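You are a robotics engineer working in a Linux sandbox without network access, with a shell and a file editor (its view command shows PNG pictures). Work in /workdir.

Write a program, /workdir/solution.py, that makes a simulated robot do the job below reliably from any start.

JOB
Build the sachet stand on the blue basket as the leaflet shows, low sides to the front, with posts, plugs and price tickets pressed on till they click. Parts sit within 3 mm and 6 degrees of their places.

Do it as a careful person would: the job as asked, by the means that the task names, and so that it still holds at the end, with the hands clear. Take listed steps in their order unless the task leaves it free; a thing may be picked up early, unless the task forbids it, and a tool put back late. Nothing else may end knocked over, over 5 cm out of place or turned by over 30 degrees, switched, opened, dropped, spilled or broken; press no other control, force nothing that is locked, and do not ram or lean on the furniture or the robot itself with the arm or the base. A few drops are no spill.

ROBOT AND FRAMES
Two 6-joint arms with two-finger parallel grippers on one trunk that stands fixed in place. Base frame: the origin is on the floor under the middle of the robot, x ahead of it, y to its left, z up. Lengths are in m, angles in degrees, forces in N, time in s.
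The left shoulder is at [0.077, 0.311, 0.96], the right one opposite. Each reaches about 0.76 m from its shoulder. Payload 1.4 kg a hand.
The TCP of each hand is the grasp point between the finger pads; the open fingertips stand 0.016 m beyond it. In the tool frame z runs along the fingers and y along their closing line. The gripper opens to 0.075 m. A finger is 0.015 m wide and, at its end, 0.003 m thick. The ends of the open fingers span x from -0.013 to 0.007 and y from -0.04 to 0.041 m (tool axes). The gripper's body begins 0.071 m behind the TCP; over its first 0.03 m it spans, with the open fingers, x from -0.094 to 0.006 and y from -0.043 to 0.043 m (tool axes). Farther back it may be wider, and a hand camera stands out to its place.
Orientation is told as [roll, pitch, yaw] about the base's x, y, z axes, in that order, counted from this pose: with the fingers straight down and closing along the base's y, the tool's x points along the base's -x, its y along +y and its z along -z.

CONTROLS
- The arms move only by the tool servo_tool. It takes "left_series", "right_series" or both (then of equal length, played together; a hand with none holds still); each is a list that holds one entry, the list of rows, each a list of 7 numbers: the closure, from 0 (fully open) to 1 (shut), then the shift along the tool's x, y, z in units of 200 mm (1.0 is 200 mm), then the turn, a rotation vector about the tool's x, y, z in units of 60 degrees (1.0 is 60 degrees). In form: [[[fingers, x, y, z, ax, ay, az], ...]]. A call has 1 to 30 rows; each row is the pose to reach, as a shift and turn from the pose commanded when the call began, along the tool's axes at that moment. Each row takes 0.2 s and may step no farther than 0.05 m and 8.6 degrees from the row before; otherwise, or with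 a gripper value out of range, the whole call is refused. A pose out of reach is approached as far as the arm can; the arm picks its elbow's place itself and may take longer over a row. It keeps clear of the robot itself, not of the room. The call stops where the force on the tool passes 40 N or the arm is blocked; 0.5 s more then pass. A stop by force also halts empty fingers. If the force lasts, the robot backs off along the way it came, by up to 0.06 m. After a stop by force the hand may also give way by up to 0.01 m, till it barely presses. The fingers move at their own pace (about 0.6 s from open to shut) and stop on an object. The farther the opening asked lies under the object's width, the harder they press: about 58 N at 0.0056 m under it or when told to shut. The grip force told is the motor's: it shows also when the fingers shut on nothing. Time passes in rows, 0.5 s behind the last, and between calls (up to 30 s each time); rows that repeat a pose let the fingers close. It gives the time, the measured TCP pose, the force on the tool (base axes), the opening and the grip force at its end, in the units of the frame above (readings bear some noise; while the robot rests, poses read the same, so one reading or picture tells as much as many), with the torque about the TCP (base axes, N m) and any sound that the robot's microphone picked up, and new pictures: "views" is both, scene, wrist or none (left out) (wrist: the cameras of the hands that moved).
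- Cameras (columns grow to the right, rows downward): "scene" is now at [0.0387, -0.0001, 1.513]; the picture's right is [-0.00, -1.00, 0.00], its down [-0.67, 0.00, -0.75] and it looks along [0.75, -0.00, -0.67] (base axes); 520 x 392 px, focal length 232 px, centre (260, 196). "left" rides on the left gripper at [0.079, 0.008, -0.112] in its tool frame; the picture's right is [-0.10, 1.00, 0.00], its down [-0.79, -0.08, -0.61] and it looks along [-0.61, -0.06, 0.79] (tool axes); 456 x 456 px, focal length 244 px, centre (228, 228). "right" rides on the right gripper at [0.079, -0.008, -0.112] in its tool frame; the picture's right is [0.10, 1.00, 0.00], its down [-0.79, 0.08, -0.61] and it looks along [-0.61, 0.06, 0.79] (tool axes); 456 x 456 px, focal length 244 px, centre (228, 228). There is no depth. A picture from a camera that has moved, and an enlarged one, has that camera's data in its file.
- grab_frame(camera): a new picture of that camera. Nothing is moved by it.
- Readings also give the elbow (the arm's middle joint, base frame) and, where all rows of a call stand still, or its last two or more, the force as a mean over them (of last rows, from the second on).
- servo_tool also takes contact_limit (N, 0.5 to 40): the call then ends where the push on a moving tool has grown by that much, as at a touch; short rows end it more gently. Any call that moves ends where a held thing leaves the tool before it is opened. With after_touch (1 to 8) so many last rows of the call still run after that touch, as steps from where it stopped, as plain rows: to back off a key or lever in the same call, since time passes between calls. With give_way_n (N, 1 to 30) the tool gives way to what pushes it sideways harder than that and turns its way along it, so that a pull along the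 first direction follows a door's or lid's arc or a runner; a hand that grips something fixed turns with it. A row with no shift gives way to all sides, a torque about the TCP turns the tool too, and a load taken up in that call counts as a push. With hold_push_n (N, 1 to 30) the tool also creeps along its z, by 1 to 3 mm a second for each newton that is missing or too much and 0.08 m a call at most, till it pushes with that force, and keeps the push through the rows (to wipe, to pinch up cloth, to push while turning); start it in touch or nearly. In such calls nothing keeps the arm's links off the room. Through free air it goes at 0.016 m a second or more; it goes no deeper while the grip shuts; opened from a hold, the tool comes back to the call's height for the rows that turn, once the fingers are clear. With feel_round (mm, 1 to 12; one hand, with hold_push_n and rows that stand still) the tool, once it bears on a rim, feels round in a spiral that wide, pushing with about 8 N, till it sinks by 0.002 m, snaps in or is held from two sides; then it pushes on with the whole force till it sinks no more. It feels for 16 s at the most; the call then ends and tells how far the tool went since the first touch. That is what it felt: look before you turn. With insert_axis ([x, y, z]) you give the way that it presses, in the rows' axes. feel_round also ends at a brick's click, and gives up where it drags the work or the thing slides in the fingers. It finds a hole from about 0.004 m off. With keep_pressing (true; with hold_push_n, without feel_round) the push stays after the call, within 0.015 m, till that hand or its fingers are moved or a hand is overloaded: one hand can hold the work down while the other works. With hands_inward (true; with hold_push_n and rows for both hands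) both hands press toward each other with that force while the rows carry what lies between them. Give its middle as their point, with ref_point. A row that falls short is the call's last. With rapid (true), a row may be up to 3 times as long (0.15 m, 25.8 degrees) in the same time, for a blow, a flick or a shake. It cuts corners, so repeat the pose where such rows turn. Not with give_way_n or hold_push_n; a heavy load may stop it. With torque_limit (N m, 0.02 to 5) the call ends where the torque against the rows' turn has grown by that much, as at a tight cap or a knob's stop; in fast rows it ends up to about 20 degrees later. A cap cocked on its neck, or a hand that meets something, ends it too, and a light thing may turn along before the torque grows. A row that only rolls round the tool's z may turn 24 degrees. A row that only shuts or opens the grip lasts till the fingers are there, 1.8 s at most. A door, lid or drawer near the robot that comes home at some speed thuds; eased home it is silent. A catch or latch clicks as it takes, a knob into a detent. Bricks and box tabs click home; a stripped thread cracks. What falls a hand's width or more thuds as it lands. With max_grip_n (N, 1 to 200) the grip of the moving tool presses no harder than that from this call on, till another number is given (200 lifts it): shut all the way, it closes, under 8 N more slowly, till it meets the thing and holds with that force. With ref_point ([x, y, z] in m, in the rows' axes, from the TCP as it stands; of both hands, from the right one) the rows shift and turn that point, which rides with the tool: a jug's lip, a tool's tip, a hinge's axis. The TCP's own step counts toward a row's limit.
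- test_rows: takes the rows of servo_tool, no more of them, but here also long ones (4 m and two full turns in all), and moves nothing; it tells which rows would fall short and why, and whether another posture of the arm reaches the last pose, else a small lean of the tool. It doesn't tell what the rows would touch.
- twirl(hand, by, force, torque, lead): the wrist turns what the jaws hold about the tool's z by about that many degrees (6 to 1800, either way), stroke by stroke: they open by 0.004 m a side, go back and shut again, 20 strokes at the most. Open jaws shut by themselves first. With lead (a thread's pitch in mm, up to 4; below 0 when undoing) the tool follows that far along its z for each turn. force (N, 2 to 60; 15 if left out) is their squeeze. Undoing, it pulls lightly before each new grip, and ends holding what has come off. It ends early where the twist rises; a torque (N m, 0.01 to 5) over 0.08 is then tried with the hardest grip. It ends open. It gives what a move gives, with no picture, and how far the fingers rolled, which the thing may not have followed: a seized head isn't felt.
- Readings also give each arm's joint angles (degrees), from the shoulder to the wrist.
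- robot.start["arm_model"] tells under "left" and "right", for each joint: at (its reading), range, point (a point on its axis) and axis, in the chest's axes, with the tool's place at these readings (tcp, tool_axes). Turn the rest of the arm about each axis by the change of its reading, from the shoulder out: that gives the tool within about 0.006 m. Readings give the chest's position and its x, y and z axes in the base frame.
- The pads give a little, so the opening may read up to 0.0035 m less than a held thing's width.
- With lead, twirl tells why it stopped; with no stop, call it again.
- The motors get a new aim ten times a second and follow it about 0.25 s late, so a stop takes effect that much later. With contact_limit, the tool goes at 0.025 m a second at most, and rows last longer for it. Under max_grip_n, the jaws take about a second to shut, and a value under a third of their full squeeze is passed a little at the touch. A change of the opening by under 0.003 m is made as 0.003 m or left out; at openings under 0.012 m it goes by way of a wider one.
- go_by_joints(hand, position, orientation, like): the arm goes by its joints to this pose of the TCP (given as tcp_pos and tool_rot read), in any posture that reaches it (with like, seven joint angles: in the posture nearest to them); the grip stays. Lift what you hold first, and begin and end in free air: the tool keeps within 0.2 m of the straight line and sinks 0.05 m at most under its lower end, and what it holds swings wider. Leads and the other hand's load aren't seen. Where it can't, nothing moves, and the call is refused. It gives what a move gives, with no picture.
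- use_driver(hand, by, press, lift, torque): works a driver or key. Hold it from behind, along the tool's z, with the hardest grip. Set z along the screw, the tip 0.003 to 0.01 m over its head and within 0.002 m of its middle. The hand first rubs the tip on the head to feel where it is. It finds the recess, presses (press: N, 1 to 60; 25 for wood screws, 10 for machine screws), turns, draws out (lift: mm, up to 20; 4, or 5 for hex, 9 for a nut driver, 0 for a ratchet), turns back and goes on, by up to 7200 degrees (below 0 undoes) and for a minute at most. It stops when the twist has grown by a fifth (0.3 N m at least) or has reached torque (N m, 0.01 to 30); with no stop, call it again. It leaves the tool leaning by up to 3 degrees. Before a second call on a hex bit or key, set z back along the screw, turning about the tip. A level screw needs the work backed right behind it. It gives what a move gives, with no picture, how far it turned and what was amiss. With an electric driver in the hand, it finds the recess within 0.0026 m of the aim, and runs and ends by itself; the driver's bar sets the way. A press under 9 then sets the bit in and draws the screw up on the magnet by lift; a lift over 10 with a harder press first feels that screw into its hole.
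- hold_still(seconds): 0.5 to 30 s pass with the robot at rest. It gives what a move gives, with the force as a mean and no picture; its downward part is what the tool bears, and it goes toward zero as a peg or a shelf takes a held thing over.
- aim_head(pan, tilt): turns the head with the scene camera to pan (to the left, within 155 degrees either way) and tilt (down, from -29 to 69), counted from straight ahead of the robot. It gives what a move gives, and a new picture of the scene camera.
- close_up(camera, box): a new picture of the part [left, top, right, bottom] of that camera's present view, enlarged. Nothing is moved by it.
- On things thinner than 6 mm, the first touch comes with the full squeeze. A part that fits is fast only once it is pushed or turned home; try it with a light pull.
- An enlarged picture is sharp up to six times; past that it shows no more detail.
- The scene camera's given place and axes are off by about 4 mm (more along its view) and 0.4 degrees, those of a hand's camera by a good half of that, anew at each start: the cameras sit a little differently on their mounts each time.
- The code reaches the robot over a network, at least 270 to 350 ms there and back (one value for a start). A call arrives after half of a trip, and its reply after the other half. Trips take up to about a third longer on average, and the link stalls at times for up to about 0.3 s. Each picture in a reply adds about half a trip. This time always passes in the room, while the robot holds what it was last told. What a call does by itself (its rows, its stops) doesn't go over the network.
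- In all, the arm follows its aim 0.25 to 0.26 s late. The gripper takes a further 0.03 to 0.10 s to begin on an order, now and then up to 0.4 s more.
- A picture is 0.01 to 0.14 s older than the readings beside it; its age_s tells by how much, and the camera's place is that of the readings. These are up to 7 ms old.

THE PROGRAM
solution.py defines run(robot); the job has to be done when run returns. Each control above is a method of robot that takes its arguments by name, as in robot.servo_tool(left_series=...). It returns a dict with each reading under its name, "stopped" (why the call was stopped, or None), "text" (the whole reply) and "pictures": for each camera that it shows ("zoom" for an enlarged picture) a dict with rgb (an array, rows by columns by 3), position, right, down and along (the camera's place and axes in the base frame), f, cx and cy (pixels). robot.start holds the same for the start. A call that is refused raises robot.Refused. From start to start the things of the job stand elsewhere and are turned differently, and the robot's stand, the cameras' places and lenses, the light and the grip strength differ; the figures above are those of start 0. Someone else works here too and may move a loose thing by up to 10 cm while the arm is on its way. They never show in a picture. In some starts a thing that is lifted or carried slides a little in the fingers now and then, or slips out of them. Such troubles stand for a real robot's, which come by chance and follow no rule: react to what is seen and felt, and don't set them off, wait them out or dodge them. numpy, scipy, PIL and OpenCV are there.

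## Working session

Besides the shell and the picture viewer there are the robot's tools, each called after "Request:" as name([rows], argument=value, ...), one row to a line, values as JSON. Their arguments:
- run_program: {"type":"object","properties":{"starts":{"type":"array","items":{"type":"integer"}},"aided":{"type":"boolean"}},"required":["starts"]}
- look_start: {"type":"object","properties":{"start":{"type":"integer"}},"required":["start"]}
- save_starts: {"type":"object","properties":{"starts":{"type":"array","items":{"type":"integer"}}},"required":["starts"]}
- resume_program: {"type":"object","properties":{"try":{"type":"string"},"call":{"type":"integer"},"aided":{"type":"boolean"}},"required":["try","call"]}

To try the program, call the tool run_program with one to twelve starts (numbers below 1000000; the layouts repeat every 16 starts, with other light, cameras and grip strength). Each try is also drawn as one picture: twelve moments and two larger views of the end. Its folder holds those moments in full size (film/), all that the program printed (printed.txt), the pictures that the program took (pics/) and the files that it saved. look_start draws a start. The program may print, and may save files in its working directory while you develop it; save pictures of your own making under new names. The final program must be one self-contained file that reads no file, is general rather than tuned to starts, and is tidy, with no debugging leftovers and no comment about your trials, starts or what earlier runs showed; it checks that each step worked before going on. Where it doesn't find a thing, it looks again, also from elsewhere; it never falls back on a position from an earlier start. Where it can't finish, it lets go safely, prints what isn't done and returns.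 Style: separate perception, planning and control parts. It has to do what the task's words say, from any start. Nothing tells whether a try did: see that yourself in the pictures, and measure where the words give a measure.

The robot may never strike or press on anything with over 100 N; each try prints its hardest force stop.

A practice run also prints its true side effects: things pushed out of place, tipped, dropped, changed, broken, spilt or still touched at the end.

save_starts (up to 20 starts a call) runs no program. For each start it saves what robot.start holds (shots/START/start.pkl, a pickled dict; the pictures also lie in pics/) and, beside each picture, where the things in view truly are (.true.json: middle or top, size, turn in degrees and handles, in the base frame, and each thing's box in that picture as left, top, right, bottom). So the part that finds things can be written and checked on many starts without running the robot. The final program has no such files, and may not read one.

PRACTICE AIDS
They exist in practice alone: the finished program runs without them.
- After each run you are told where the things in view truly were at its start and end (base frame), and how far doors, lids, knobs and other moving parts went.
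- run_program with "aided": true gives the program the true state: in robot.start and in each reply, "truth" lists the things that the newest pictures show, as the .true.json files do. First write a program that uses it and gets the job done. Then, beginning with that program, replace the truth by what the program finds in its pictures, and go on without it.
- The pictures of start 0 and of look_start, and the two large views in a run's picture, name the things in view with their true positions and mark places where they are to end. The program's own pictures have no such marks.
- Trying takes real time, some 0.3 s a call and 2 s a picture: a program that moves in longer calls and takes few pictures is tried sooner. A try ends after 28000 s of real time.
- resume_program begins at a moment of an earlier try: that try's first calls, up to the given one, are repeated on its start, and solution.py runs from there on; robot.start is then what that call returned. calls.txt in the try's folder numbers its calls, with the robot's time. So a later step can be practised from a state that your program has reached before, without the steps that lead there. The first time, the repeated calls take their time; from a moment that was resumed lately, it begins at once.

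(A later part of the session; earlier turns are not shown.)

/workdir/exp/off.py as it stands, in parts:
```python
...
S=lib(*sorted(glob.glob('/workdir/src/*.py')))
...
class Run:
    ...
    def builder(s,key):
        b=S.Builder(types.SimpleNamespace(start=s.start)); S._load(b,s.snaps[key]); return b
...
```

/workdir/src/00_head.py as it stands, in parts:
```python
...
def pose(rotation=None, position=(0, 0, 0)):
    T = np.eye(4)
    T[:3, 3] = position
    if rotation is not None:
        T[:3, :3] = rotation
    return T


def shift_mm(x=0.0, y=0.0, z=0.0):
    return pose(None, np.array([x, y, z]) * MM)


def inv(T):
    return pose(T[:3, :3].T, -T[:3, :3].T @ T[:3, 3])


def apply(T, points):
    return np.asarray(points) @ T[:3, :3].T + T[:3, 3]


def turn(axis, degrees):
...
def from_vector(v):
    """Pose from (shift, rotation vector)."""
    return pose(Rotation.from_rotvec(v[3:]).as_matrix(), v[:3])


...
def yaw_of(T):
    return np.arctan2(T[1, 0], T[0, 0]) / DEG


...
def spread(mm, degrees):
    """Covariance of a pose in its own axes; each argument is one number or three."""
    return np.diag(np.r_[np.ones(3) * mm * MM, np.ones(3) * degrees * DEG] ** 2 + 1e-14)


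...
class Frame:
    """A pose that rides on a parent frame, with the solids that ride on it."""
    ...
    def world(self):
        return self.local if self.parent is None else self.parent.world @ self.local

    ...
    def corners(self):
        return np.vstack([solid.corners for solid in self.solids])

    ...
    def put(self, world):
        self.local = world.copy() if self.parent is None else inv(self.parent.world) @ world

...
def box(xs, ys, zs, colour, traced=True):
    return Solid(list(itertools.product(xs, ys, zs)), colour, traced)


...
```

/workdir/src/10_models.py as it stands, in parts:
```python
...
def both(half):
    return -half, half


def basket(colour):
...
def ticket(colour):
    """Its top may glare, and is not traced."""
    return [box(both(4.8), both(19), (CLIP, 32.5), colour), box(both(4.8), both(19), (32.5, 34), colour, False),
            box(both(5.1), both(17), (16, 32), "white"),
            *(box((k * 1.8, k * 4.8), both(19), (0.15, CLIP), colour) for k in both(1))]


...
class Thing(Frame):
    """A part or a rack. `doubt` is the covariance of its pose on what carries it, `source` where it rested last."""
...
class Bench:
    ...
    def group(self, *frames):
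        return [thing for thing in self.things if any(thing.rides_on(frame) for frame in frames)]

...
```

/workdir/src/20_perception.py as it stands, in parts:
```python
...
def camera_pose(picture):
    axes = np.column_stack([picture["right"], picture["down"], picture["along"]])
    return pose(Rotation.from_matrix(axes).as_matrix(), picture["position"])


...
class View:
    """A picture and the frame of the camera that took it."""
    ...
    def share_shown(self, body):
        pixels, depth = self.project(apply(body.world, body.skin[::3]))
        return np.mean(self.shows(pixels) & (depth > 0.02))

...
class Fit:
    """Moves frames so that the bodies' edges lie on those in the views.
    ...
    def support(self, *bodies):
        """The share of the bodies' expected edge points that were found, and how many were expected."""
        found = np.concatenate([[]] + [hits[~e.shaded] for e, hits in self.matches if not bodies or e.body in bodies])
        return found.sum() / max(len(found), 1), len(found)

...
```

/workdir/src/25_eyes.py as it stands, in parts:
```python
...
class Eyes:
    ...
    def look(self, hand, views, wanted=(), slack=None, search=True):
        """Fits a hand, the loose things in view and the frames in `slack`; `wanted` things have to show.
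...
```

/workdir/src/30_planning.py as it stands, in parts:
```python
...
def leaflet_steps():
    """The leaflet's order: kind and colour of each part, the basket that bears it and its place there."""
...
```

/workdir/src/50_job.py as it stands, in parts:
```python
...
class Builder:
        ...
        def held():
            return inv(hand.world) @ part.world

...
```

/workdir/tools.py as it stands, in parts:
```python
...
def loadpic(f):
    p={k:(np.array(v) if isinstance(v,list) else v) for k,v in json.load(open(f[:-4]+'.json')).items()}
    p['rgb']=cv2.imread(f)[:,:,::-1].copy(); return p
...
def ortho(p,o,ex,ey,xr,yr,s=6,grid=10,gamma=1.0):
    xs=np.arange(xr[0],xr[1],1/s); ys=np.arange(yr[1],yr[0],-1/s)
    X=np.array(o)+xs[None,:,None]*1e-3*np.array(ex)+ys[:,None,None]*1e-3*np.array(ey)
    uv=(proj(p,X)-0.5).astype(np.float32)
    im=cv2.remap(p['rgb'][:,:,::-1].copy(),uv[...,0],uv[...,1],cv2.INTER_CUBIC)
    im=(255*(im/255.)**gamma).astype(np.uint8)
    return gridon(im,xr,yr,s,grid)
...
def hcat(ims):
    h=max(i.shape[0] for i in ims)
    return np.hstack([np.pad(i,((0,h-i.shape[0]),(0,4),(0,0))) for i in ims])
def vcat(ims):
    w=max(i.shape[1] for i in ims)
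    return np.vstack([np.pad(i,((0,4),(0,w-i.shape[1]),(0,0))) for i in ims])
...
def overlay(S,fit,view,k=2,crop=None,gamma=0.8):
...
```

```bash
cd /workdir && cat exp/off.py; cat py; cat src/40_control.py
```

```text
"""offline replay helpers"""
from tools import *
import sys,os
np.set_printoptions(suppress=True,precision=2,linewidth=200)
S=lib(*sorted(glob.glob('/workdir/src/*.py')))
_dev=open('/workdir/dev.py').read()
import textwrap
exec(textwrap.dedent(_dev[_dev.index('    def _dump(b)'):_dev.index('    _init0 =')]),S.__dict__)
OLD=lib(*sorted(glob.glob('/workdir/bak/src_014/[012]*.py')))
def _restore(h):
    if len(h.state)==24: return h._believe(h.state)
    o=OLD.Hand.__new__(OLD.Hand); o.side=h.side; o.state=h.state; T=o.pose_at(h.q)
    h._believe(np.r_[o._terms(h.q)@o.state[:15],np.zeros(6),o.state[15:18],0,0,0,o.state[18:],0,0,0]); h.covariance=np.diag((S.Hand.SIGMA*.05)**2)
S._restore=_restore
def snaps(run):
    out={}
    with open(f'/workdir/runs/{run}/snaps.pkl','rb') as f:
        while 1:
            try: k,d=pickle.load(f); out.setdefault(k,d)
            except EOFError: return out
class Run:
    def __init__(s,run):
        s.run=run; s.start,s.log=pickle.load(open(f'/workdir/runs/{run}/log.pkl','rb')); s.snaps=snaps(run)
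        files=[f for f in sorted(glob.glob(f'/workdir/runs/{run}/pics/*.png'),key=lambda f:int(os.path.basename(f).split('_')[0])) if '/000_' not in f]
        calls=[n for n,(a,kw,r) in enumerate(s.log) if r['pictures']]
        s.files=dict(zip(calls,files)); s.ok=len(files)==len(calls)
    def pic(s,n):
        p=dict(list(s.log[n][2]['pictures'].values())[0]); p['rgb']=cv2.imread(s.files[n])[:,:,::-1].copy(); return p
    def builder(s,key):
        b=S.Builder(types.SimpleNamespace(start=s.start)); S._load(b,s.snaps[key]); return b
    def views(s,b,key):
        n=s.snaps[key]['call']-1; out=[]; hand=None
        while n in s.files:
            cam=s.log[n][1].get('camera','scene'); p=s.pic(n)
            if cam=='scene': out.insert(0,S.View(p,b.eyes.camera,b.eyes.gain))
            else: hand=b.hands[S.HANDS.index(cam)]; out.insert(0,S.View(p,hand.camera,hand.gain))
            n-=1
        return hand,out
#!/bin/bash
OMP_NUM_THREADS=1 OPENBLAS_NUM_THREADS=1 PYTHONPATH=/workdir:/workdir/exp:$PYTHONPATH exec python3 "$@"
# ======================================================================================
# Control
# ======================================================================================

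class Stopped(Trouble):
    """A move ended early."""


class Arm:
    """Moves one soft arm. All aims are joint angles; the commands lead them by the joints' play."""

    STIFFNESS = np.array([76.0, 76.0, 76.0, 9.5, 9.5, 9.5])
    PLAY = np.array([0.31, 1.02, 0.44, 0.44, 0.51, 0.44]) * DEG
    DROOP = np.array([0.0, -0.2, 0.0, -0.05, 0.0, 0.0]) * DEG
    NUDGE = np.array([0.06, 0.12, 0.15, 0.2, 0.25, 0.25]) * DEG
    BACKLASH = np.array([0.1, 0, 0, 0, 0, 0]) * DEG
    FLEX = 0.055
    WIDEST = 75 * MM
    NO_LOAD = (0.0, np.zeros(3))

    def __init__(self, robot, hand):
        self.robot, self.hand, self.side = robot, hand, hand.side
        self.partner = None
        self.command, self.adrift = forward(self.side, hand.q), True
        self.motors, self.lag = hand.q, np.zeros(6)
        self.load = self.NO_LOAD
        self.closure = 0.0
        self.clicked = False

    @property
    def aim(self):
        return inverse(self.side, self.command)

    def send(self, commands, **options):
        """Plays joint commands, one a row. A stop leaves the commands of both arms adrift."""
        self.anchor()
        for first in range(0, len(commands), 30):
            batch = np.clip([bent(q) for q in commands[first:first + 30]], *JOINT_RANGE.T)
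            steps = [to_vector(inv(self.command) @ forward(self.side, q)) for q in batch]
            rows = [[self.closure, *(step / np.repeat([0.2, 60 * DEG], 3)).tolist()] for step in steps]
            try:
                reply = self.robot.servo_tool(**{self.side + "_series": [rows]}, **options)
            except self.robot.Refused as refusal:
                raise Stopped(f"a move was refused: {refusal}") from refusal
            if reply["stopped"]:
                self.adrift = self.partner.adrift = True
                self._take_in(reply, [inverse(self.side, read_pose(reply, self.side))])
                raise Stopped(reply["stopped"])
            self._take_in(reply, batch)

    def anchor(self):
        """Sets the command anew where it is no longer known exactly."""
        if self.adrift:
            T = forward(self.side, self.hand.q)
            angles = Rotation.from_matrix(T[:3, :3] @ FINGERS_DOWN).as_euler("xyz", degrees=True).tolist()
            with contextlib.suppress(self.robot.Refused):
                reply = self.robot.go_by_joints(hand=self.side, position=T[:3, 3].tolist(), orientation=angles)
                self._take_in(reply, [self.hand.q])
                self.adrift = bool(reply["stopped"])

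    def _take_in(self, reply, commands):
        """Reads a reply. The links lag behind the motors by their flex and their backlash."""
        motors = inverse(self.side, read_pose(reply, self.side))
        went = motors - self.motors
        for q in commands:
            went = np.where(np.abs(commands[-1] - q) > DEG, commands[-1] - q, went)
        self.lag = np.clip(self.lag + 0.7 * went, -self.BACKLASH, self.BACKLASH)
        self.motors, self.command = motors, forward(self.side, commands[-1])
        self.hand.moved(motors - self.lag - self.FLEX * (commands[-1] - motors), reply[self.side + "_grip_width"])
        self.clicked |= "snap" in str(reply.get("heard"))

    def glide(self, commands, pace, **options):
        """Leads the command through joint positions at `pace` degrees a row, easing into the last."""
        route = np.array([self.aim, *commands])
        way = np.r_[0, np.cumsum(np.abs(np.diff(route, axis=0)) @ LEVERS + 1e-9)] / DEG
        strides = [0.0]
        while sum(strides) < way[-1]:
            strides.append(min(pace, 0.12 + 1.7 * strides[-1]))
        at = np.cumsum(strides[::-1]) / sum(strides) * way[-1]
        self.send(np.column_stack([np.interp(at, way, joint) for joint in route.T]), **options)

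    def follow(self, route, pace=3.5, play=PLAY):
        """Moves through joint positions, taking up each joint's play as it turns round."""
        if min(map(joint_room, route)) < -5:
            raise Trouble(f"the {self.side} arm cannot take the posture that is needed")
        commands, q = [], self.hand.q
        lead = np.clip(self.aim - q - self.sag(q), -2.5 * self.PLAY, 2.5 * self.PLAY)
        for goal in route:
            way = np.sign(goal - q)
            lead = lead + way * np.maximum(play - way * lead, 0) * ramp(np.abs(goal - q), 0, self.NUDGE)
            commands += [q + lead + self.sag(q), goal + lead + self.sag(goal)]
            q = goal
        self.glide(commands, pace)

    def line(self, T, pace=1.0, play=PLAY):
        """Moves the hand straight to a true pose."""
        start = self.hand.world
        count = 1 + int(np.linalg.norm(T[:3, 3] - start[:3, 3]) / (15 * MM))
        self.follow([self.hand.joints_for(between(start, T, k / count)) for k in range(1, count + 1)], pace, play)

    def shift(self, mm, pace=1.0):
        self.line(shift_mm(*mm) @ self.hand.world, pace)

    def settle(self, T, within, points=((0, 0, 0),)):
        """Creeps to a true pose till `points` (in the hand's axes) are `within` mm of their places."""
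        play = 0.85 * self.PLAY
        for attempt in range(9):
            miss = (apply(T, points) - apply(self.hand.world, points)) / MM
            twist = to_vector(inv(T) @ self.hand.world)[3:]
            worst = max(np.hypot(*miss.T[:2]).max() / within, abs(miss[:, 2].mean()) / 1.4, np.abs(twist).max() / DEG)
            if worst < 1 + 0.12 * attempt:
                return
            self.adrift |= attempt == 5 and worst > 4
            goal = T @ from_vector(np.r_[0, 0, 0, np.clip(twist, -0.15 * DEG, 0.15 * DEG)])
            goal[:3, 3] += (apply(T, points) - apply(goal, points)).mean(0)
            before, wanted = self.hand.q, self.hand.joints_for(goal)
            self.line(goal, 0.7, play)
            overshoot = np.sign(wanted - before) * (self.hand.q - wanted)
            play = np.maximum(play - np.maximum(overshoot, 0), 0.3 * self.PLAY)

    def sag(self, q):
        """The lead that bears the arm and its load."""
        return self.DROOP + self.yielding(q, self.load[0] * UP, self.load[1])

    def yielding(self, q, force, point):
        """How far the joints give under a force at a point given in the hand's axes."""
        push = self.hand.pose_at(q)[:3, :3].T @ force
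        return jacobian(self.side, q).T @ np.r_[push, np.cross(point, push)] / self.STIFFNESS

    def bear(self, T, force, point):
        """Pushes with a force through a point, on something that keeps the hand at the true pose T."""
        q = self.hand.joints_for(T)
        way = np.sign(np.round((self.hand.joints_for(pose(None, 3 * MM * unit(force)) @ T) - q) / self.NUDGE))
        self.glide([q + self.sag(q) + self.PLAY * way + self.yielding(q, force, point)], 1.5)

    def press(self, point, hardest=23, leeway=8):
        """Presses straight down through a point of the hand, harder and harder till it clicks, gives way
        or slides more than `leeway` mm aside."""
        T = self.hand.world.copy()
        with contextlib.suppress(Stopped):
            for force in (4, 7, 10, *range(13, hardest + 1, 2)):
                *aside, sunk = (apply(T, point) - apply(self.hand.world, point)) / MM
                if self.clicked or sunk > 5 + 0.25 * force or np.hypot(*aside) > leeway + 0.08 * force:
                    break
                self.bear(T, -force * UP, point)
            self.bear(T, -0.1 * UP, point)

    def relax(self):
        """Takes all push off the hand where it stands."""
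        self.glide([self.hand.q + self.sag(self.hand.q)], 3.0)

    def fingers(self, width, **options):
        self.closure = float(np.clip(1 - width / self.WIDEST, 0, 1))
        self.send([self.aim] * 2, **options)
```

```bash
cd /workdir && cat src/30_planning.py
```

```text
# ======================================================================================
# Planning
# ======================================================================================

Plan = namedtuple("Plan", "cost hand kind grasp source_turn seat_turn")
Slide = namedtuple("Slide", "cost handle goal plan")
Relay = namedtuple("Relay", "first meeting second")
NO_PLAN = Plan(np.inf, None, None, None, None, None)
NO_SLIDE = Slide(np.inf, None, None, None)
EASY_MOVE, HARD_MOVE = 6.0, 32.0


def cheapest(options):
    return min(options, key=lambda option: option[0])


def pinch(point, heading, tilt, beyond):
    """Tool pose on a part, with `point` of the part between the pads, `beyond` mm past the TCP."""
    return pose(tool_axes(heading, tilt), np.array(point) * MM) @ shift_mm(0, 0, -beyond)


def grasps(kind):
    """Ways to hold a kind of part, each with a cost."""
    for tilt in range(20, 73, 4):
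        cost = (tilt / 40) ** 2
        if kind == "post":
            yield cost, pinch((0, 0, 55), 0, tilt, 4)
        elif kind == "plug":
            yield cost, pinch((0, 0, 25), 0, tilt, 10)
        elif kind == "ticket":
            yield cost, pinch((0, 0, 28), 0, tilt, 9)
        elif kind == "divider":
            yield cost, pinch((0, 0, 44), 0, tilt, 5)
        elif kind == "basket":
            for x, y in itertools.product((0, -15, -30), both(95)):
                yield cost - x / 15, pinch((x, y, 35), 0, tilt, 5)
        elif kind == "header":
            for end, heading, more in itertools.product(both(1), range(5, 61, 5), (0, 2)):
                past_axis = (8 * np.sin(heading * DEG) - 1.8) / np.cos(heading * DEG)
                yield (cost + (55 - heading) ** 2 / 120,
                       pinch((0, 95 * end, 58), -heading * end, tilt + more, 16 - 0.8 * past_axis))
        else:
            yield cost, pinch((0, 0, 0), 0, tilt, 10)


def standing_off(kind, T, mm):
    """A tool pose backed away from a grasp: first along the fingers, as far as the kind needs it, then upward."""
    return shift_mm(0, 0, max(mm - kind.back, 0)) @ T @ shift_mm(0, 0, -min(mm, kind.back))


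class Sweep:
    """An arm with its hand at some opening and what it carries, as points that have to keep clear of bodies.

    The obstacles that ride on the thing `shunned` are given a wider berth.
    """

    def __init__(self, hand, opening, obstacles, carried=(), shunned=None):
        self.hand, self.obstacles = hand, obstacles
        self.shunned = [body for body in obstacles if body.root is shunned]
        jaws = [np.vstack([jaw.skin, jaw.corners[:4] + (0, 0, 3.7 * MM)]) + (0, k * opening / 2, 0)
                for jaw, k in zip(hand.fingers, both(1))]
        rest = [apply(inv(hand.world) @ body.world, body.skin) for body in (hand, hand.camera, *carried)]
        self.points = np.vstack(jaws + rest)
        self.margins = np.minimum(3 * MM + 0.08 * np.linalg.norm(self.points, axis=1), 12 * MM)

    def hand_room(self, T):
        """The hand's least clearance at a pose, as a share of the margin wished for."""
        points = apply(T, self.points)
        gaps = [points[:, 2] - TABLE_Z, clearance(points, self.obstacles), clearance(points, self.shunned) - 12 * MM]
        return (gaps / self.margins).min()

    def room(self, T):
        places = self.hand.links_at(self.hand.joints_for(T))
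        points = np.vstack([apply(place, link.skin[::5]) for link, place in zip(self.hand.links, places)][1:])
        gap = min(points[:, 2].min() - TABLE_Z, clearance(points, self.obstacles).min())
        return min(self.hand_room(T), gap / (15 * MM))

    def passes(self, route, wanted):
        """Whether a route of joint positions keeps the wanted room."""
        stations = np.vstack([np.linspace(a, b, 2 + int(np.abs(b - a) @ LEVERS / (2 * DEG)))[1:]
                              for a, b in zip(route, route[1:])])
        return all(self.room(self.hand.pose_at(q)) >= wanted for q in np.random.default_rng(0).permutation(stations))


def strain(hand, T):
    """Cost of a posture: it grows near the joints' limits and as the wrist turns aside."""
    q = hand.joints_for(T)
    room = joint_room(q)
    return np.inf if room < 10 else (max(50 - room, 0) / 16) ** 2 + (q[4] / (40 * DEG)) ** 2 + max(22 - room, 0) / 2


def elbow_bend(hand, T):
    """The least bend of the elbow, in degrees, on the last of the way down to a pose."""
    return min(hand.joints_for(shift_mm(0, 0, rise) @ T)[2] for rise in (0, 25)) / DEG


def seating_strain(hand, T):
    """Cost of a posture for fine work, which an arm does badly with its elbow nearly straight."""
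    return strain(hand, T) + max(50 - elbow_bend(hand, T), 0) / 3


def best_turn(sweep, place, grasp, kind, limit, judge=strain):
    """Cost and turn of the best among a part's like-looking turns for the hand to be at a place."""
    turns = [pose(turn("z", angle)) for angle in range(0, 360, kind.symmetry) if limit > 0]
    best = (np.inf, np.eye(4))
    for cost, k in sorted((judge(sweep.hand, place @ S @ grasp), k) for k, S in enumerate(turns)):
        if cost >= min(best[0], limit):
            break
        way = [standing_off(kind, place @ turns[k] @ grasp, mm) for mm in (0, 20, kind.overlap + 28)]
        if joint_room(sweep.hand.joints_for(way[-1])) > 6 and sweep.hand_room(way[0]) > 0.15:
            room = min(map(sweep.room, way))
            if room > 0.15:
                best = cheapest([best, (cost + 8 * max(1.2 - room, 0) ** 2, turns[k])])
    return best


def plan_move(part, seat, hands, things, stand, limit=np.inf):
    """The best hand and grasp for taking a part to a seat, if it costs less than `limit`."""
    kind, best = KINDS[part.kind], NO_PLAN
    others = [thing for thing in things if not thing.rides_on(part)]
    if part.root in hands:
        hand, grasp = part.root, inv(part.world) @ part.root.world
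        cost, seat_turn = best_turn(Sweep(hand, kind.opening * MM, others), seat, grasp, kind, limit, seating_strain)
        return Plan(cost, hand, kind, grasp, np.eye(4), seat_turn) if cost < limit else NO_PLAN
    for hand in hands:
        at_source = Sweep(hand, kind.opening * MM, others, shunned=None if part.root is stand else stand)
        at_seat, on_part = (Sweep(hand, kind.opening * MM, bodies) for bodies in (others, [part]))
        for cost, grasp in grasps(part.kind):
            taking, source_turn = best_turn(at_source, part.world, grasp, kind, limit - cost)
            if cost + taking < limit and on_part.hand_room(part.world @ grasp @ shift_mm(0, 0, -4)) > 0.15:
                putting, seat_turn = best_turn(at_seat, seat, grasp, kind, limit - cost - taking, seating_strain)
                if cost + taking + putting < limit:
                    limit = cost + taking + putting
                    best = Plan(limit, hand, kind, grasp, source_turn, seat_turn)
    return best


def spare_grasps(kind):
    """Ways to pinch a fallen part from all sides, each with a cost and the handling that goes with it."""
    closing = {"x": turn("z", 90), "y": np.eye(3), "z": turn("x", 90)}
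    ever_shallower = ((0, 0, 10), (2, 0, 13), (2, 0, 16.5), (7.5, 0, 16.5))
    for point, axis, width in SPARE_HOLDS.get(kind, []):
        handling = KINDS[kind]._replace(width=width, opening=width + 14, overlap=20, back=15)
        for (k, on_pad), angle, roll in itertools.product(enumerate(ever_shallower), range(0, 360, 10), (0, 180)):
            axes = closing[axis] @ turn("y", angle) @ turn("z", roll)
            yield 3 * k, handling, pose(axes, np.array(point) * MM) @ inv(shift_mm(*on_pad))


def plan_pinches(part, hands, things, limit=HARD_MOVE):
    """The plans for picking up a part as it lies, the best first."""
    plans = []
    for hand, (cost, handling, grasp) in itertools.product(hands, spare_grasps(part.kind)):
        if handling.symmetry < 360 or cost + strain(hand, part.world @ grasp) < limit:
            sweep = Sweep(hand, handling.opening * MM, things)
            taking, source_turn = best_turn(sweep, part.world, grasp, handling, limit - cost)
            if taking < np.inf:
                plans.append(Plan(cost + taking, hand, handling, grasp, source_turn, None))
    return sorted(plans, key=lambda plan: plan.cost)


def plan_relay(part, firsts, seat, hands, things):
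    """How one hand picks up a part by one of the plans `firsts` and holds it out to the other, or None."""
    kind, others = KINDS[part.kind], [thing for thing in things if thing is not part]
    seconds = {hand: [] for hand in hands}
    for giver, taker in itertools.permutations(hands):
        at_seat = Sweep(taker, kind.opening * MM, others)
        for cost, grasp in grasps(part.kind):
            putting, seat_turn = best_turn(at_seat, seat, grasp, kind, np.inf, seating_strain)
            if putting < np.inf:
                seconds[giver].append(Plan(cost + putting, taker, kind, grasp, None, seat_turn))
    for first in [plan for plan in firsts if seconds[plan.hand]][:30]:
        with first.hand.imagined():
            relay = plan_meeting(first, seconds[first.hand], others)
        if relay:
            return relay
    return None


def plan_meeting(first, seconds, things):
    """Finds a pose in the air at which a part held by the plan `first` can be taken by one of `seconds`."""
    giver, opening, options = first.hand, first.kind.opening * MM, []
    poses = [pose(R, (0.4, 0, 1.08)) for R in Rotation.random(1500, 0).as_matrix()]
    poses = [(cost, T) for T in poses if (cost := strain(giver, T @ first.grasp)) < 8]
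    giver.moved(giver.joints_for(rest_pose(giver.side)), opening)
    for second, angle in itertools.product(seconds, range(0, 360, max(first.kind.symmetry, 45))):
        second = second._replace(source_turn=pose(turn("z", angle)))
        hold, sweep = second.source_turn @ second.grasp, Sweep(second.hand, second.kind.opening * MM, giver.bodies)
        room = sweep.hand_room(giver.world @ inv(first.grasp) @ hold)
        for cost, T in poses if room > 0.4 else []:
            cost += second.cost + 8 * max(1.2 - room, 0) ** 2 + strain(second.hand, T @ hold)
            options += [(cost, T, hold, second)] * bool(cost < 40)
    for _, T, hold, second in sorted(options, key=lambda option: option[0])[:200]:
        giver.moved(giver.joints_for(T @ first.grasp), opening)
        way = [T @ hold @ shift_mm(0, 0, -mm) for mm in (25, 70)]
        sweep = Sweep(second.hand, second.kind.opening * MM, things + giver.bodies)
        rooms = [Sweep(giver, opening, things).room(giver.world), 2 * sweep.room(way[0]), sweep.room(way[1])]
        if joint_room(second.hand.joints_for(way[1])) > 10 and min(rooms) > 1:
            return Relay(first, T, second)
    return None


def lookouts(hands, place, things):
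    """Hands and poses from which their cameras have a free view of a place from different sides."""
    for hand, side in itertools.product(hands if place[1] > 0 else hands[::-1], both(1)):
        sweep, bearing = Sweep(hand, hand.width, things), np.arctan2(*(place - ARM_BASE[hand.side])[1::-1]) / DEG
        for tilt, aside, mm in itertools.product((28, 8, 40), (35, 15, 5), (250, 330)):
            sight = pose(tool_axes(bearing + side * aside, tilt), place) @ shift_mm(0.28 * mm, 0, -0.96 * mm)
            T = sight @ pose(None, -hand.camera.local[:3, 3])
            free = clearance(np.linspace(place, sight[:3, 3], 120)[20:], things).min() > 1.5 * MM
            if free and joint_room(hand.joints_for(T)) > 15 and sweep.room(T) > 1.5:
                yield hand, T
                break


def plan_slide(basket, goal, hands, bench):
    """The best hold for sliding a basket, with all that it bears, to a goal on the table."""
    start, best = basket.world, NO_SLIDE
    others = [thing for thing in bench.things if not thing.rides_on(basket)]
    free = [hand for hand in hands if not bench.group(hand)]
    for handle, hand in itertools.product(bench.handles(basket), free):
        kind = KINDS[handle.kind]
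        before, after = (Sweep(hand, kind.opening * MM, things) for things in (bench.things, others))
        for cost, grasp in grasps(handle.kind):
            taking, S = best_turn(before, handle.world, grasp, kind, best.cost - cost)
            first, last = (T @ handle.local @ S @ grasp for T in (start, goal))
            cost += taking + strain(hand, last)
            if cost < best.cost:
                room = min(map(after.room, (between(first, last, 0.5), last, standing_off(kind, last, 30))))
                cost += 8 * max(1.2 - room, 0) ** 2 if room > 0.3 else np.inf
                best = cheapest([best, Slide(cost, handle, goal, Plan(cost, hand, kind, grasp, S, S))])
    return best


def free_places(basket, things):
    """Places on the table to which a basket can slide, with a cost, the nearest first."""
    start, others = basket.world, [thing for thing in things if not thing.rides_on(basket)]
    skin = np.vstack([apply(inv(start) @ t.world, t.skin[::3]) for t in things if t.rides_on(basket)])
    moves = itertools.product(range(-120, 16, 15), range(-160, 161, 20))
    for x, y in sorted(moves, key=lambda move: np.hypot(*move))[1:]:
        way = [shift_mm(k * x, k * y) @ start for k in (0.5, 1.0)]
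        if all(clearance(apply(T, skin), others).min() > 8 * MM for T in way):
            yield 3 + np.hypot(x, y) / 25, way[-1]


def free_spot(sweep):
    """The nearest pose, leaning no more than now, at which a hand or what it holds all but touches the bare table."""
    hand, options = sweep.hand, []
    for share, x, y in itertools.product((0, 0.5, 1), range(420, 721, 30), range(-540, 541, 30)):
        T = pose(between(hand.world, rest_pose(hand.side), share)[:3, :3], (x * MM, y * MM, 0))
        T[2, 3] = TABLE_Z + MM - apply(T, sweep.points)[:, 2].min()
        options.append((share + np.linalg.norm((T - hand.world)[:3, 3]), T))
    for _, T in sorted(options, key=lambda option: option[0]):
        if strain(hand, T) < 12 and clearance(apply(T, sweep.points), sweep.obstacles).min() > 12 * MM:
            if sweep.room(shift_mm(0, 0, 70) @ T) > 1:
                return T
    raise Trouble("there is no free spot on the table")


def plan_help(baskets, best_plan, hands, bench, limit, least=EASY_MOVE):
    """A slide of one of the baskets after which `best_plan` finds a move that costs less than `limit`.

    No move is expected to cost less than `least`.
    """
    options = []
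    for basket in baskets:
        for cost, goal in free_places(basket, bench.things):
            to_spend = min([limit] + [option[0] + 0.5 for option in options]) - cost
            if to_spend > least:
                with basket.imagined_at(goal):
                    options.append((cost + best_plan(to_spend).cost, basket, goal))
    for cost, basket, goal in sorted(options, key=lambda option: option[0]):
        slide = plan_slide(basket, goal, hands, bench) if cost < limit else NO_SLIDE
        if slide.handle:
            return slide
    return NO_SLIDE


def plan_route(sweep, goal):
    """Joint positions that lead a hand to a pose with as much room as can be had, or None."""
    hand, ends = sweep.hand, (sweep.hand.world, goal)

    def aside(T, height, back):
        home = unit((ARM_BASE[hand.side] - T[:3, 3]) * (1, 1, 0))
        return hand.joints_for(pose(None, back * home + max(height - T[2, 3], 0) * UP) @ T)

    top, first, last = max(T[2, 3] for T in ends), hand.q, hand.joints_for(goal)
    routes = [[first, last]]
    for rise, *backs in itertools.product((-0.08, 0, 0.03, 0.07, 0.13, 0.2), (0, 0.06, 0.15), (0, 0.06, 0.15)):
        vias = [aside(T, top + rise, back) for T, back in zip(ends, backs)]
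        if min(map(joint_room, vias)) > 5:
            routes.append([first, *vias, last])
    routes.sort(key=lambda route: np.linalg.norm(np.diff(route, axis=0), axis=1).sum())
    most = min(1.8, *map(sweep.room, ends))
    for wanted in (most - 0.2, min(most - 0.3, 0.6)):
        route = next((route for route in routes if sweep.passes(route, wanted)), None)
        route = route or winding_route(sweep, first, last, wanted)
        if route:
            return route
    return None


def winding_route(sweep, first, last, wanted):
    """A route found by growing a random tree from each of its ends till the two meet, or None."""
    random, trees = np.random.default_rng(0), ([[first]], [[last]])

    def nearest(tree, q):
        return min(tree, key=lambda branch: np.abs(branch[-1] - q) @ LEVERS)

    for k in range(600):
        aim = first + random.uniform() * (last - first) + random.normal(size=6) * 8 * DEG / LEVERS
        branch = nearest(trees[k % 2], aim)
        q = branch[-1] + (aim - branch[-1]) * min(1, random.uniform(4, 25) * DEG / (np.abs(aim - branch[-1]) @ LEVERS))
        if joint_room(q) > 5 and sweep.passes([branch[-1], q], wanted):
            trees[k % 2].append(branch + [q])
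            head, tail = (nearest(tree, q) for tree in trees)
            if sweep.passes([head[-1], tail[-1]], wanted):
                return head + tail[::-1]
    return None


def rest_pose(side):
    return pose(tool_axes(0, 15), (0.29, 0.45 if side == "left" else -0.45, 1.0))


def viewing_pose(side):
    """Where a hand overlooks the kit while the head's camera sees its fingers from the side."""
    way = 1 if side == "left" else -1
    return pose(tool_axes(-15 * way, 8), (0.42, 0.22 * way - 0.03, 0.91))


def leaflet_steps():
    """The leaflet's order: kind and colour of each part, the basket that bears it and its place there."""
    for below, colour in zip((None, *TIERS), TIERS):
        if below:
            yield "basket", colour, below, (0, 0, TIER)
        yield "ticket", colour, colour, (-60, TICKET_LEFT, LOW_RIM - CLIP)
        yield "divider", "white", colour, (0, 0, FLOOR)
        if colour != TIERS[-1]:
            for corner in ("rear right", "front right", "rear left", "front left"):
                yield "post", colour, colour, (*CORNERS[corner], RIM - PEG)
    yield "header", "yellow", TIERS[-1], (60, 0, RIM - PEG)
    for corner in ("front left", "front right"):
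        yield "plug", "white", TIERS[-1], (*CORNERS[corner], RIM - PEG)
```

```bash
cd /workdir && cat > exp/t90.py <<'E'
"""ortho views of the rear wall at the divider's last look before going in"""
from off import *
steps=list(S.leaflet_steps())
def looks(R,step):
    out=[];cur=None
    for key in R.snaps:
        if key.startswith('step'): cur=int(key[4:])
        if key.startswith('fit') and cur==step: out.append(key)
    return out
def tapkeys(R,step):
    kind,colour,bearer,at=steps[step]; out=[]
    for key in looks(R,step):
        b=R.builder(key); held=b.bench.group(*b.hands)
        if held and np.linalg.norm((S.inv(b.bench.baskets[bearer].world@S.shift_mm(*at))@held[0].world)[:3,3])<.045: out.append(key)
    return out
if __name__=='__main__':
    rows=[]
    for run in sys.argv[1:]:
        R=Run(run); row=[]
        for step in (1,8,15):
            key=tapkeys(R,step)[0]; b=R.builder(key); part=b.bench.group(*b.hands)[0]; B=b.bench.baskets[steps[step][2]]
            hand,views=R.views(b,key); fit=b.eyes.look(hand,views,[part,B],search=False)
            v=views[0]; C=v.camera.world; p=dict(rgb=np.clip(v.rgb,0,255).astype(np.uint8),position=C[:3,3],right=C[:3,0],down=C[:3,1],along=C[:3,2],f=v.f,cx=v.centre[0]+.5,cy=v.centre[1]+.5)
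            T=B.world; row.append(ortho(p,S.apply(T,(.0585,0,0)),-T[:3,1],T[:3,2],(-28,28),(-2,48),5,10,0.55))
            print(run,step,'cam in basket',S.apply(S.inv(T),C[:3,3])*1e3)
        rows.append(vcat(row))
    cv2.imwrite('/tmp/m.png',hcat(rows))
E
./py exp/t90.py 023_start30 023_start31 023_start33 023_start34 024_start64 027_start172
```

```text
023_start30 1 cam in basket [-142.84   -6.5   124.37]
023_start30 8 cam in basket [-149.13   -6.61  102.89]
023_start30 15 cam in basket [-150.71   -6.96   93.65]
023_start31 1 cam in basket [-134.7    -7.5   138.32]
023_start31 8 cam in basket [-143.81   -9.99  113.03]
023_start31 15 cam in basket [-146.78   -9.56   96.99]
023_start33 1 cam in basket [-138.11   -9.14  136.71]
023_start33 8 cam in basket [-142.75   -8.25  124.27]
023_start33 15 cam in basket [-146.27   -7.89  103.13]
023_start34 1 cam in basket [-147.46  -10.87  111.69]
023_start34 8 cam in basket [-148.54  -11.48  104.34]
023_start34 15 cam in basket [-148.49  -11.88   84.5 ]
024_start64 1 cam in basket [-142.55   -3.88  116.62]
024_start64 8 cam in basket [-149.66   -5.06   96.92]
024_start64 15 cam in basket [-149.13   -3.14   79.17]
027_start172 1 cam in basket [-145.72   -8.33  125.  ]
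027_start172 8 cam in basket [-151.94   -7.02   98.03]
027_start172 15 cam in basket [-149.23   -5.21   59.1 ]
```

View /tmp/m.png

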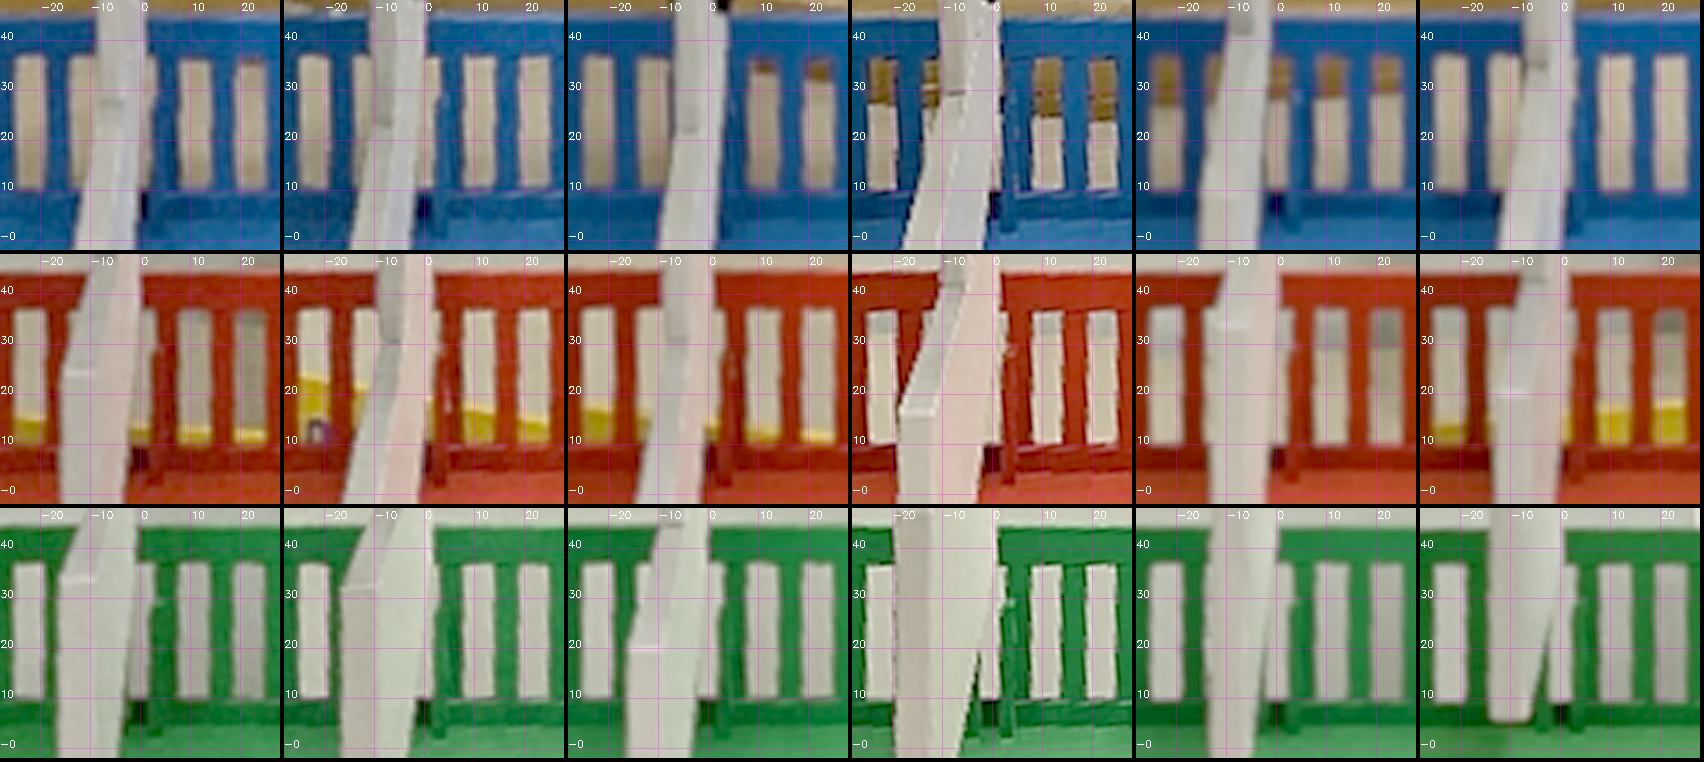

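```bash
cd /workdir && cat > exp/t91.py <<'E'
from t90 import *
rows=[]
for run,step,k in (('023_start34',15,-1),('023_start34',8,-1),('023_start31',15,-1)):
    R=Run(run); keys=looks(R,step); key=keys[keys.index(tapkeys(R,step)[0])+k]
    b=R.builder(key); part=b.bench.group(*b.hands)[0]; B=b.bench.baskets[steps[step][2]]
    hand,views=R.views(b,key); fit=b.eyes.look(hand,views,[part,B])
    v=views[0]; C=v.camera.world; p=dict(rgb=np.clip(v.rgb,0,255).astype(np.uint8),position=C[:3,3],right=C[:3,0],down=C[:3,1],along=C[:3,2],f=v.f,cx=v.centre[0]+.5,cy=v.centre[1]+.5)
    T=B.world; print(S.apply(S.inv(T),C[:3,3])*1e3)
    rows.append(ortho(p,S.apply(T,(.0585,0,0)),-T[:3,1],T[:3,2],(-95,95),(-2,48),8,10,0.55))
    if len(rows)<4: rows.append(ortho(p,S.apply(T,(-.0615,0,0)),-T[:3,1],T[:3,2],(-95,95),(-2,34),8,10,0.55))
cv2.imwrite('/tmp/m.png',vcat(rows[:4]))
E
./py exp/t91.py
```

```text
[-147.92   -8.99  102.29]
[-148.45  -10.3   125.45]
[-146.36   -6.81  114.44]
```

View /tmp/m.png

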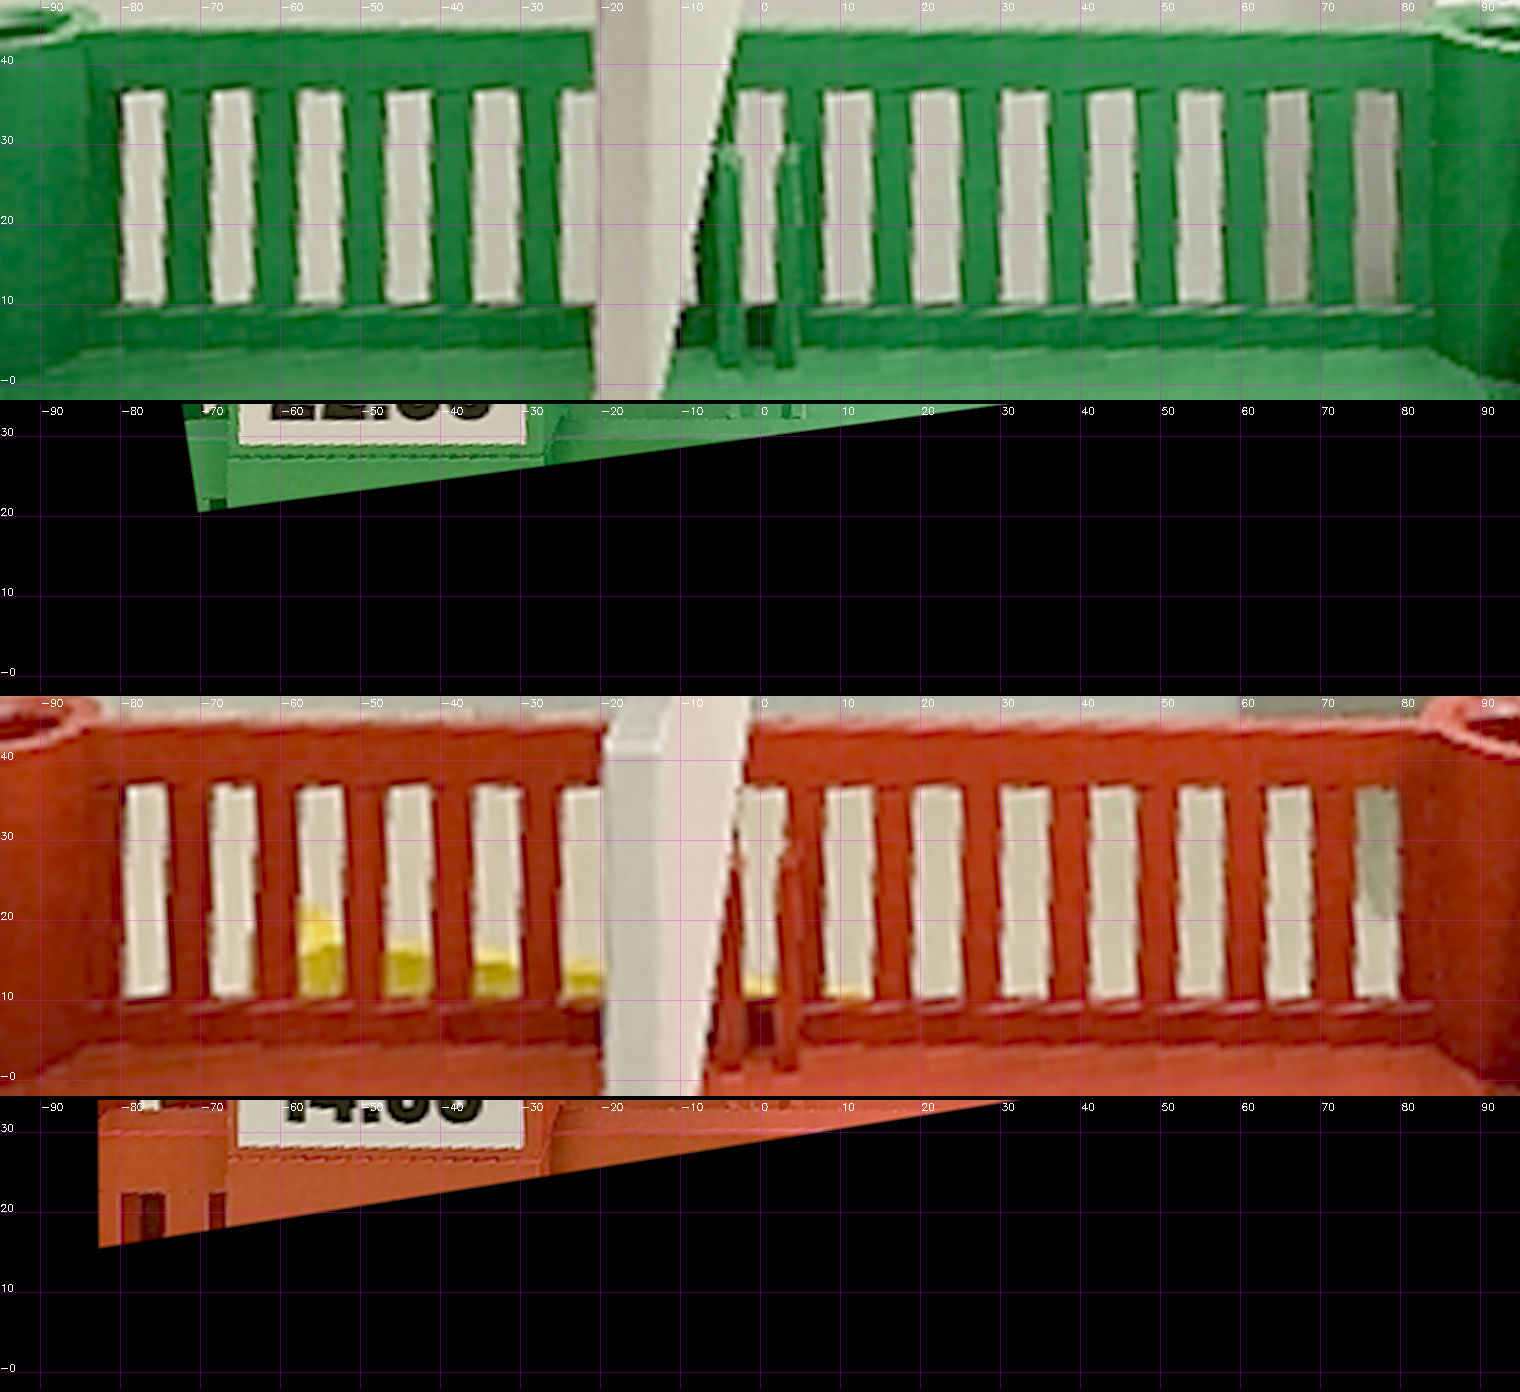

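```bash
cd /workdir && cat > exp/t92.py <<'E'
from off import *
P='runs/031_start76/pics/'
def slatted(colour):
    s=[x for x in S.basket(colour) if not (x.corners[:,0].min()>.058 and x.corners[:,0].max()<.062)]
    s+=[S.box((58.5,61.5),S.both(85),(4,9),colour),S.box((58.5,61.5),S.both(85),(37,44),colour)]
    s+=[S.box((58.8,61.2),(11*k+3,11*k+8),(9,37),colour) for k in range(-8,8)]
    return s
B=S.Thing('basket',slatted('green')); T=S.Thing('ticket',S.ticket('green'),B,(-60,45,16))
def view(n,cam,gain=1.0): return S.View(loadpic(P+n+'.png'),cam,gain)
# head: ticket offset
for n in ('986_zoom','987_zoom','902_zoom','845_zoom'):
    p=loadpic(P+n+'.png'); cam=S.Frame('c',local=S.camera_pose(p)); v=view(n,cam)
    B.put(S.pose(S.turn('z',8),(.579,-.047,.94)) if n[0]=='9' and n!='902_zoom' else S.pose(S.turn('z',0),(.54,-.05,.94)))
    if v.share_shown(B)<.9: continue
    T.local=S.shift_mm(-60,45,16)
    for _ in range(3): f=S.Fit([v],[B],[B,T],{B:S.spread([25,25,3],[.3,.3,6])}).run()
    f=S.Fit([v],[B,T],[B,T],{B:S.spread([2,2,2],[.3,.3,1]),T:S.spread([.1,3,.1],.1)}).run(False).run(False)
    print(n,f.support(B),f.support(T),B.world[:3,3],S.yaw_of(B.world),T.local[:3,3]*1e3)
ims=[]
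W=B.world
for n in ('713_right','715_right','773_right','833_right','844_right'):
    p=loadpic(P+n+'.png'); C=S.camera_pose(p); cam=S.Frame('c',local=C if n[:3]=='713' else E@C); v=view(n,cam)
    if n[:3]=='713':
        best=(0,)
        rng=np.random.default_rng(1)
        for k in range(14):
            cam.local=C@S.from_vector(rng.normal(size=6)*np.repeat([.008,.04],3))
            f=S.Fit([v],[B,T],[B,T],{cam:S.spread(8,3)}).run().run()
            best=max(best,(np.prod(f.support()),k,cam.local))
        cam.local=best[2]
    f=S.Fit([v],[B,T],[B,T],{cam:S.spread(2,.7)}).run().run(False)
    E=cam.local@S.inv(C); print(n,f.support(B),f.support(T),S.apply(S.inv(W),cam.local[:3,3])*1e3)
    ims.append(overlay(S,f,v,1.5,(0,0,456,260)))
    pickle.dump((W,T.local,cam.local),open('/tmp/c76_%s.pkl'%n,'wb'))
cv2.imwrite('/tmp/m.png',vcat([hcat(ims[:2]),hcat(ims[2:4])]))
E
time ./py exp/t92.py
```

```text
986_zoom (np.float64(0.8967391304347826), 184) (np.float64(0.8461538461538461), 13) [ 0.58 -0.05  0.94] 8.06827040520849 [-60.    44.87  16.  ]
902_zoom (np.float64(0.9565217391304348), 345) (np.float64(0.8125), 16) [ 0.58 -0.05  0.94] 9.453187302744901 [-60.   44.7  16. ]
845_zoom (np.float64(0.3333333333333333), 387) (np.float64(1.0), 13) [ 0.63 -0.06  0.94] -8.498465355161787 [-60.    45.37  16.  ]
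713_right (np.float64(0.929368029739777), 269) (np.float64(1.0), 10) [-144.95  -10.83   79.98]
715_right (np.float64(0.8426966292134831), 267) (np.float64(1.0), 37) [-143.96   -6.29   58.47]
773_right (np.float64(0.3446969696969697), 264) (np.float64(0.2777777777777778), 18) [-123.72    8.3    55.95]
833_right (np.float64(0.4536082474226804), 291) (np.float64(0.5217391304347826), 23) [-115.24    7.54   49.72]
844_right (np.float64(0.8892988929889298), 271) (np.float64(1.0), 22) [-134.21    2.74   60.35]
real	0m9.603s
user	0m9.367s
sys	0m0.162s
```

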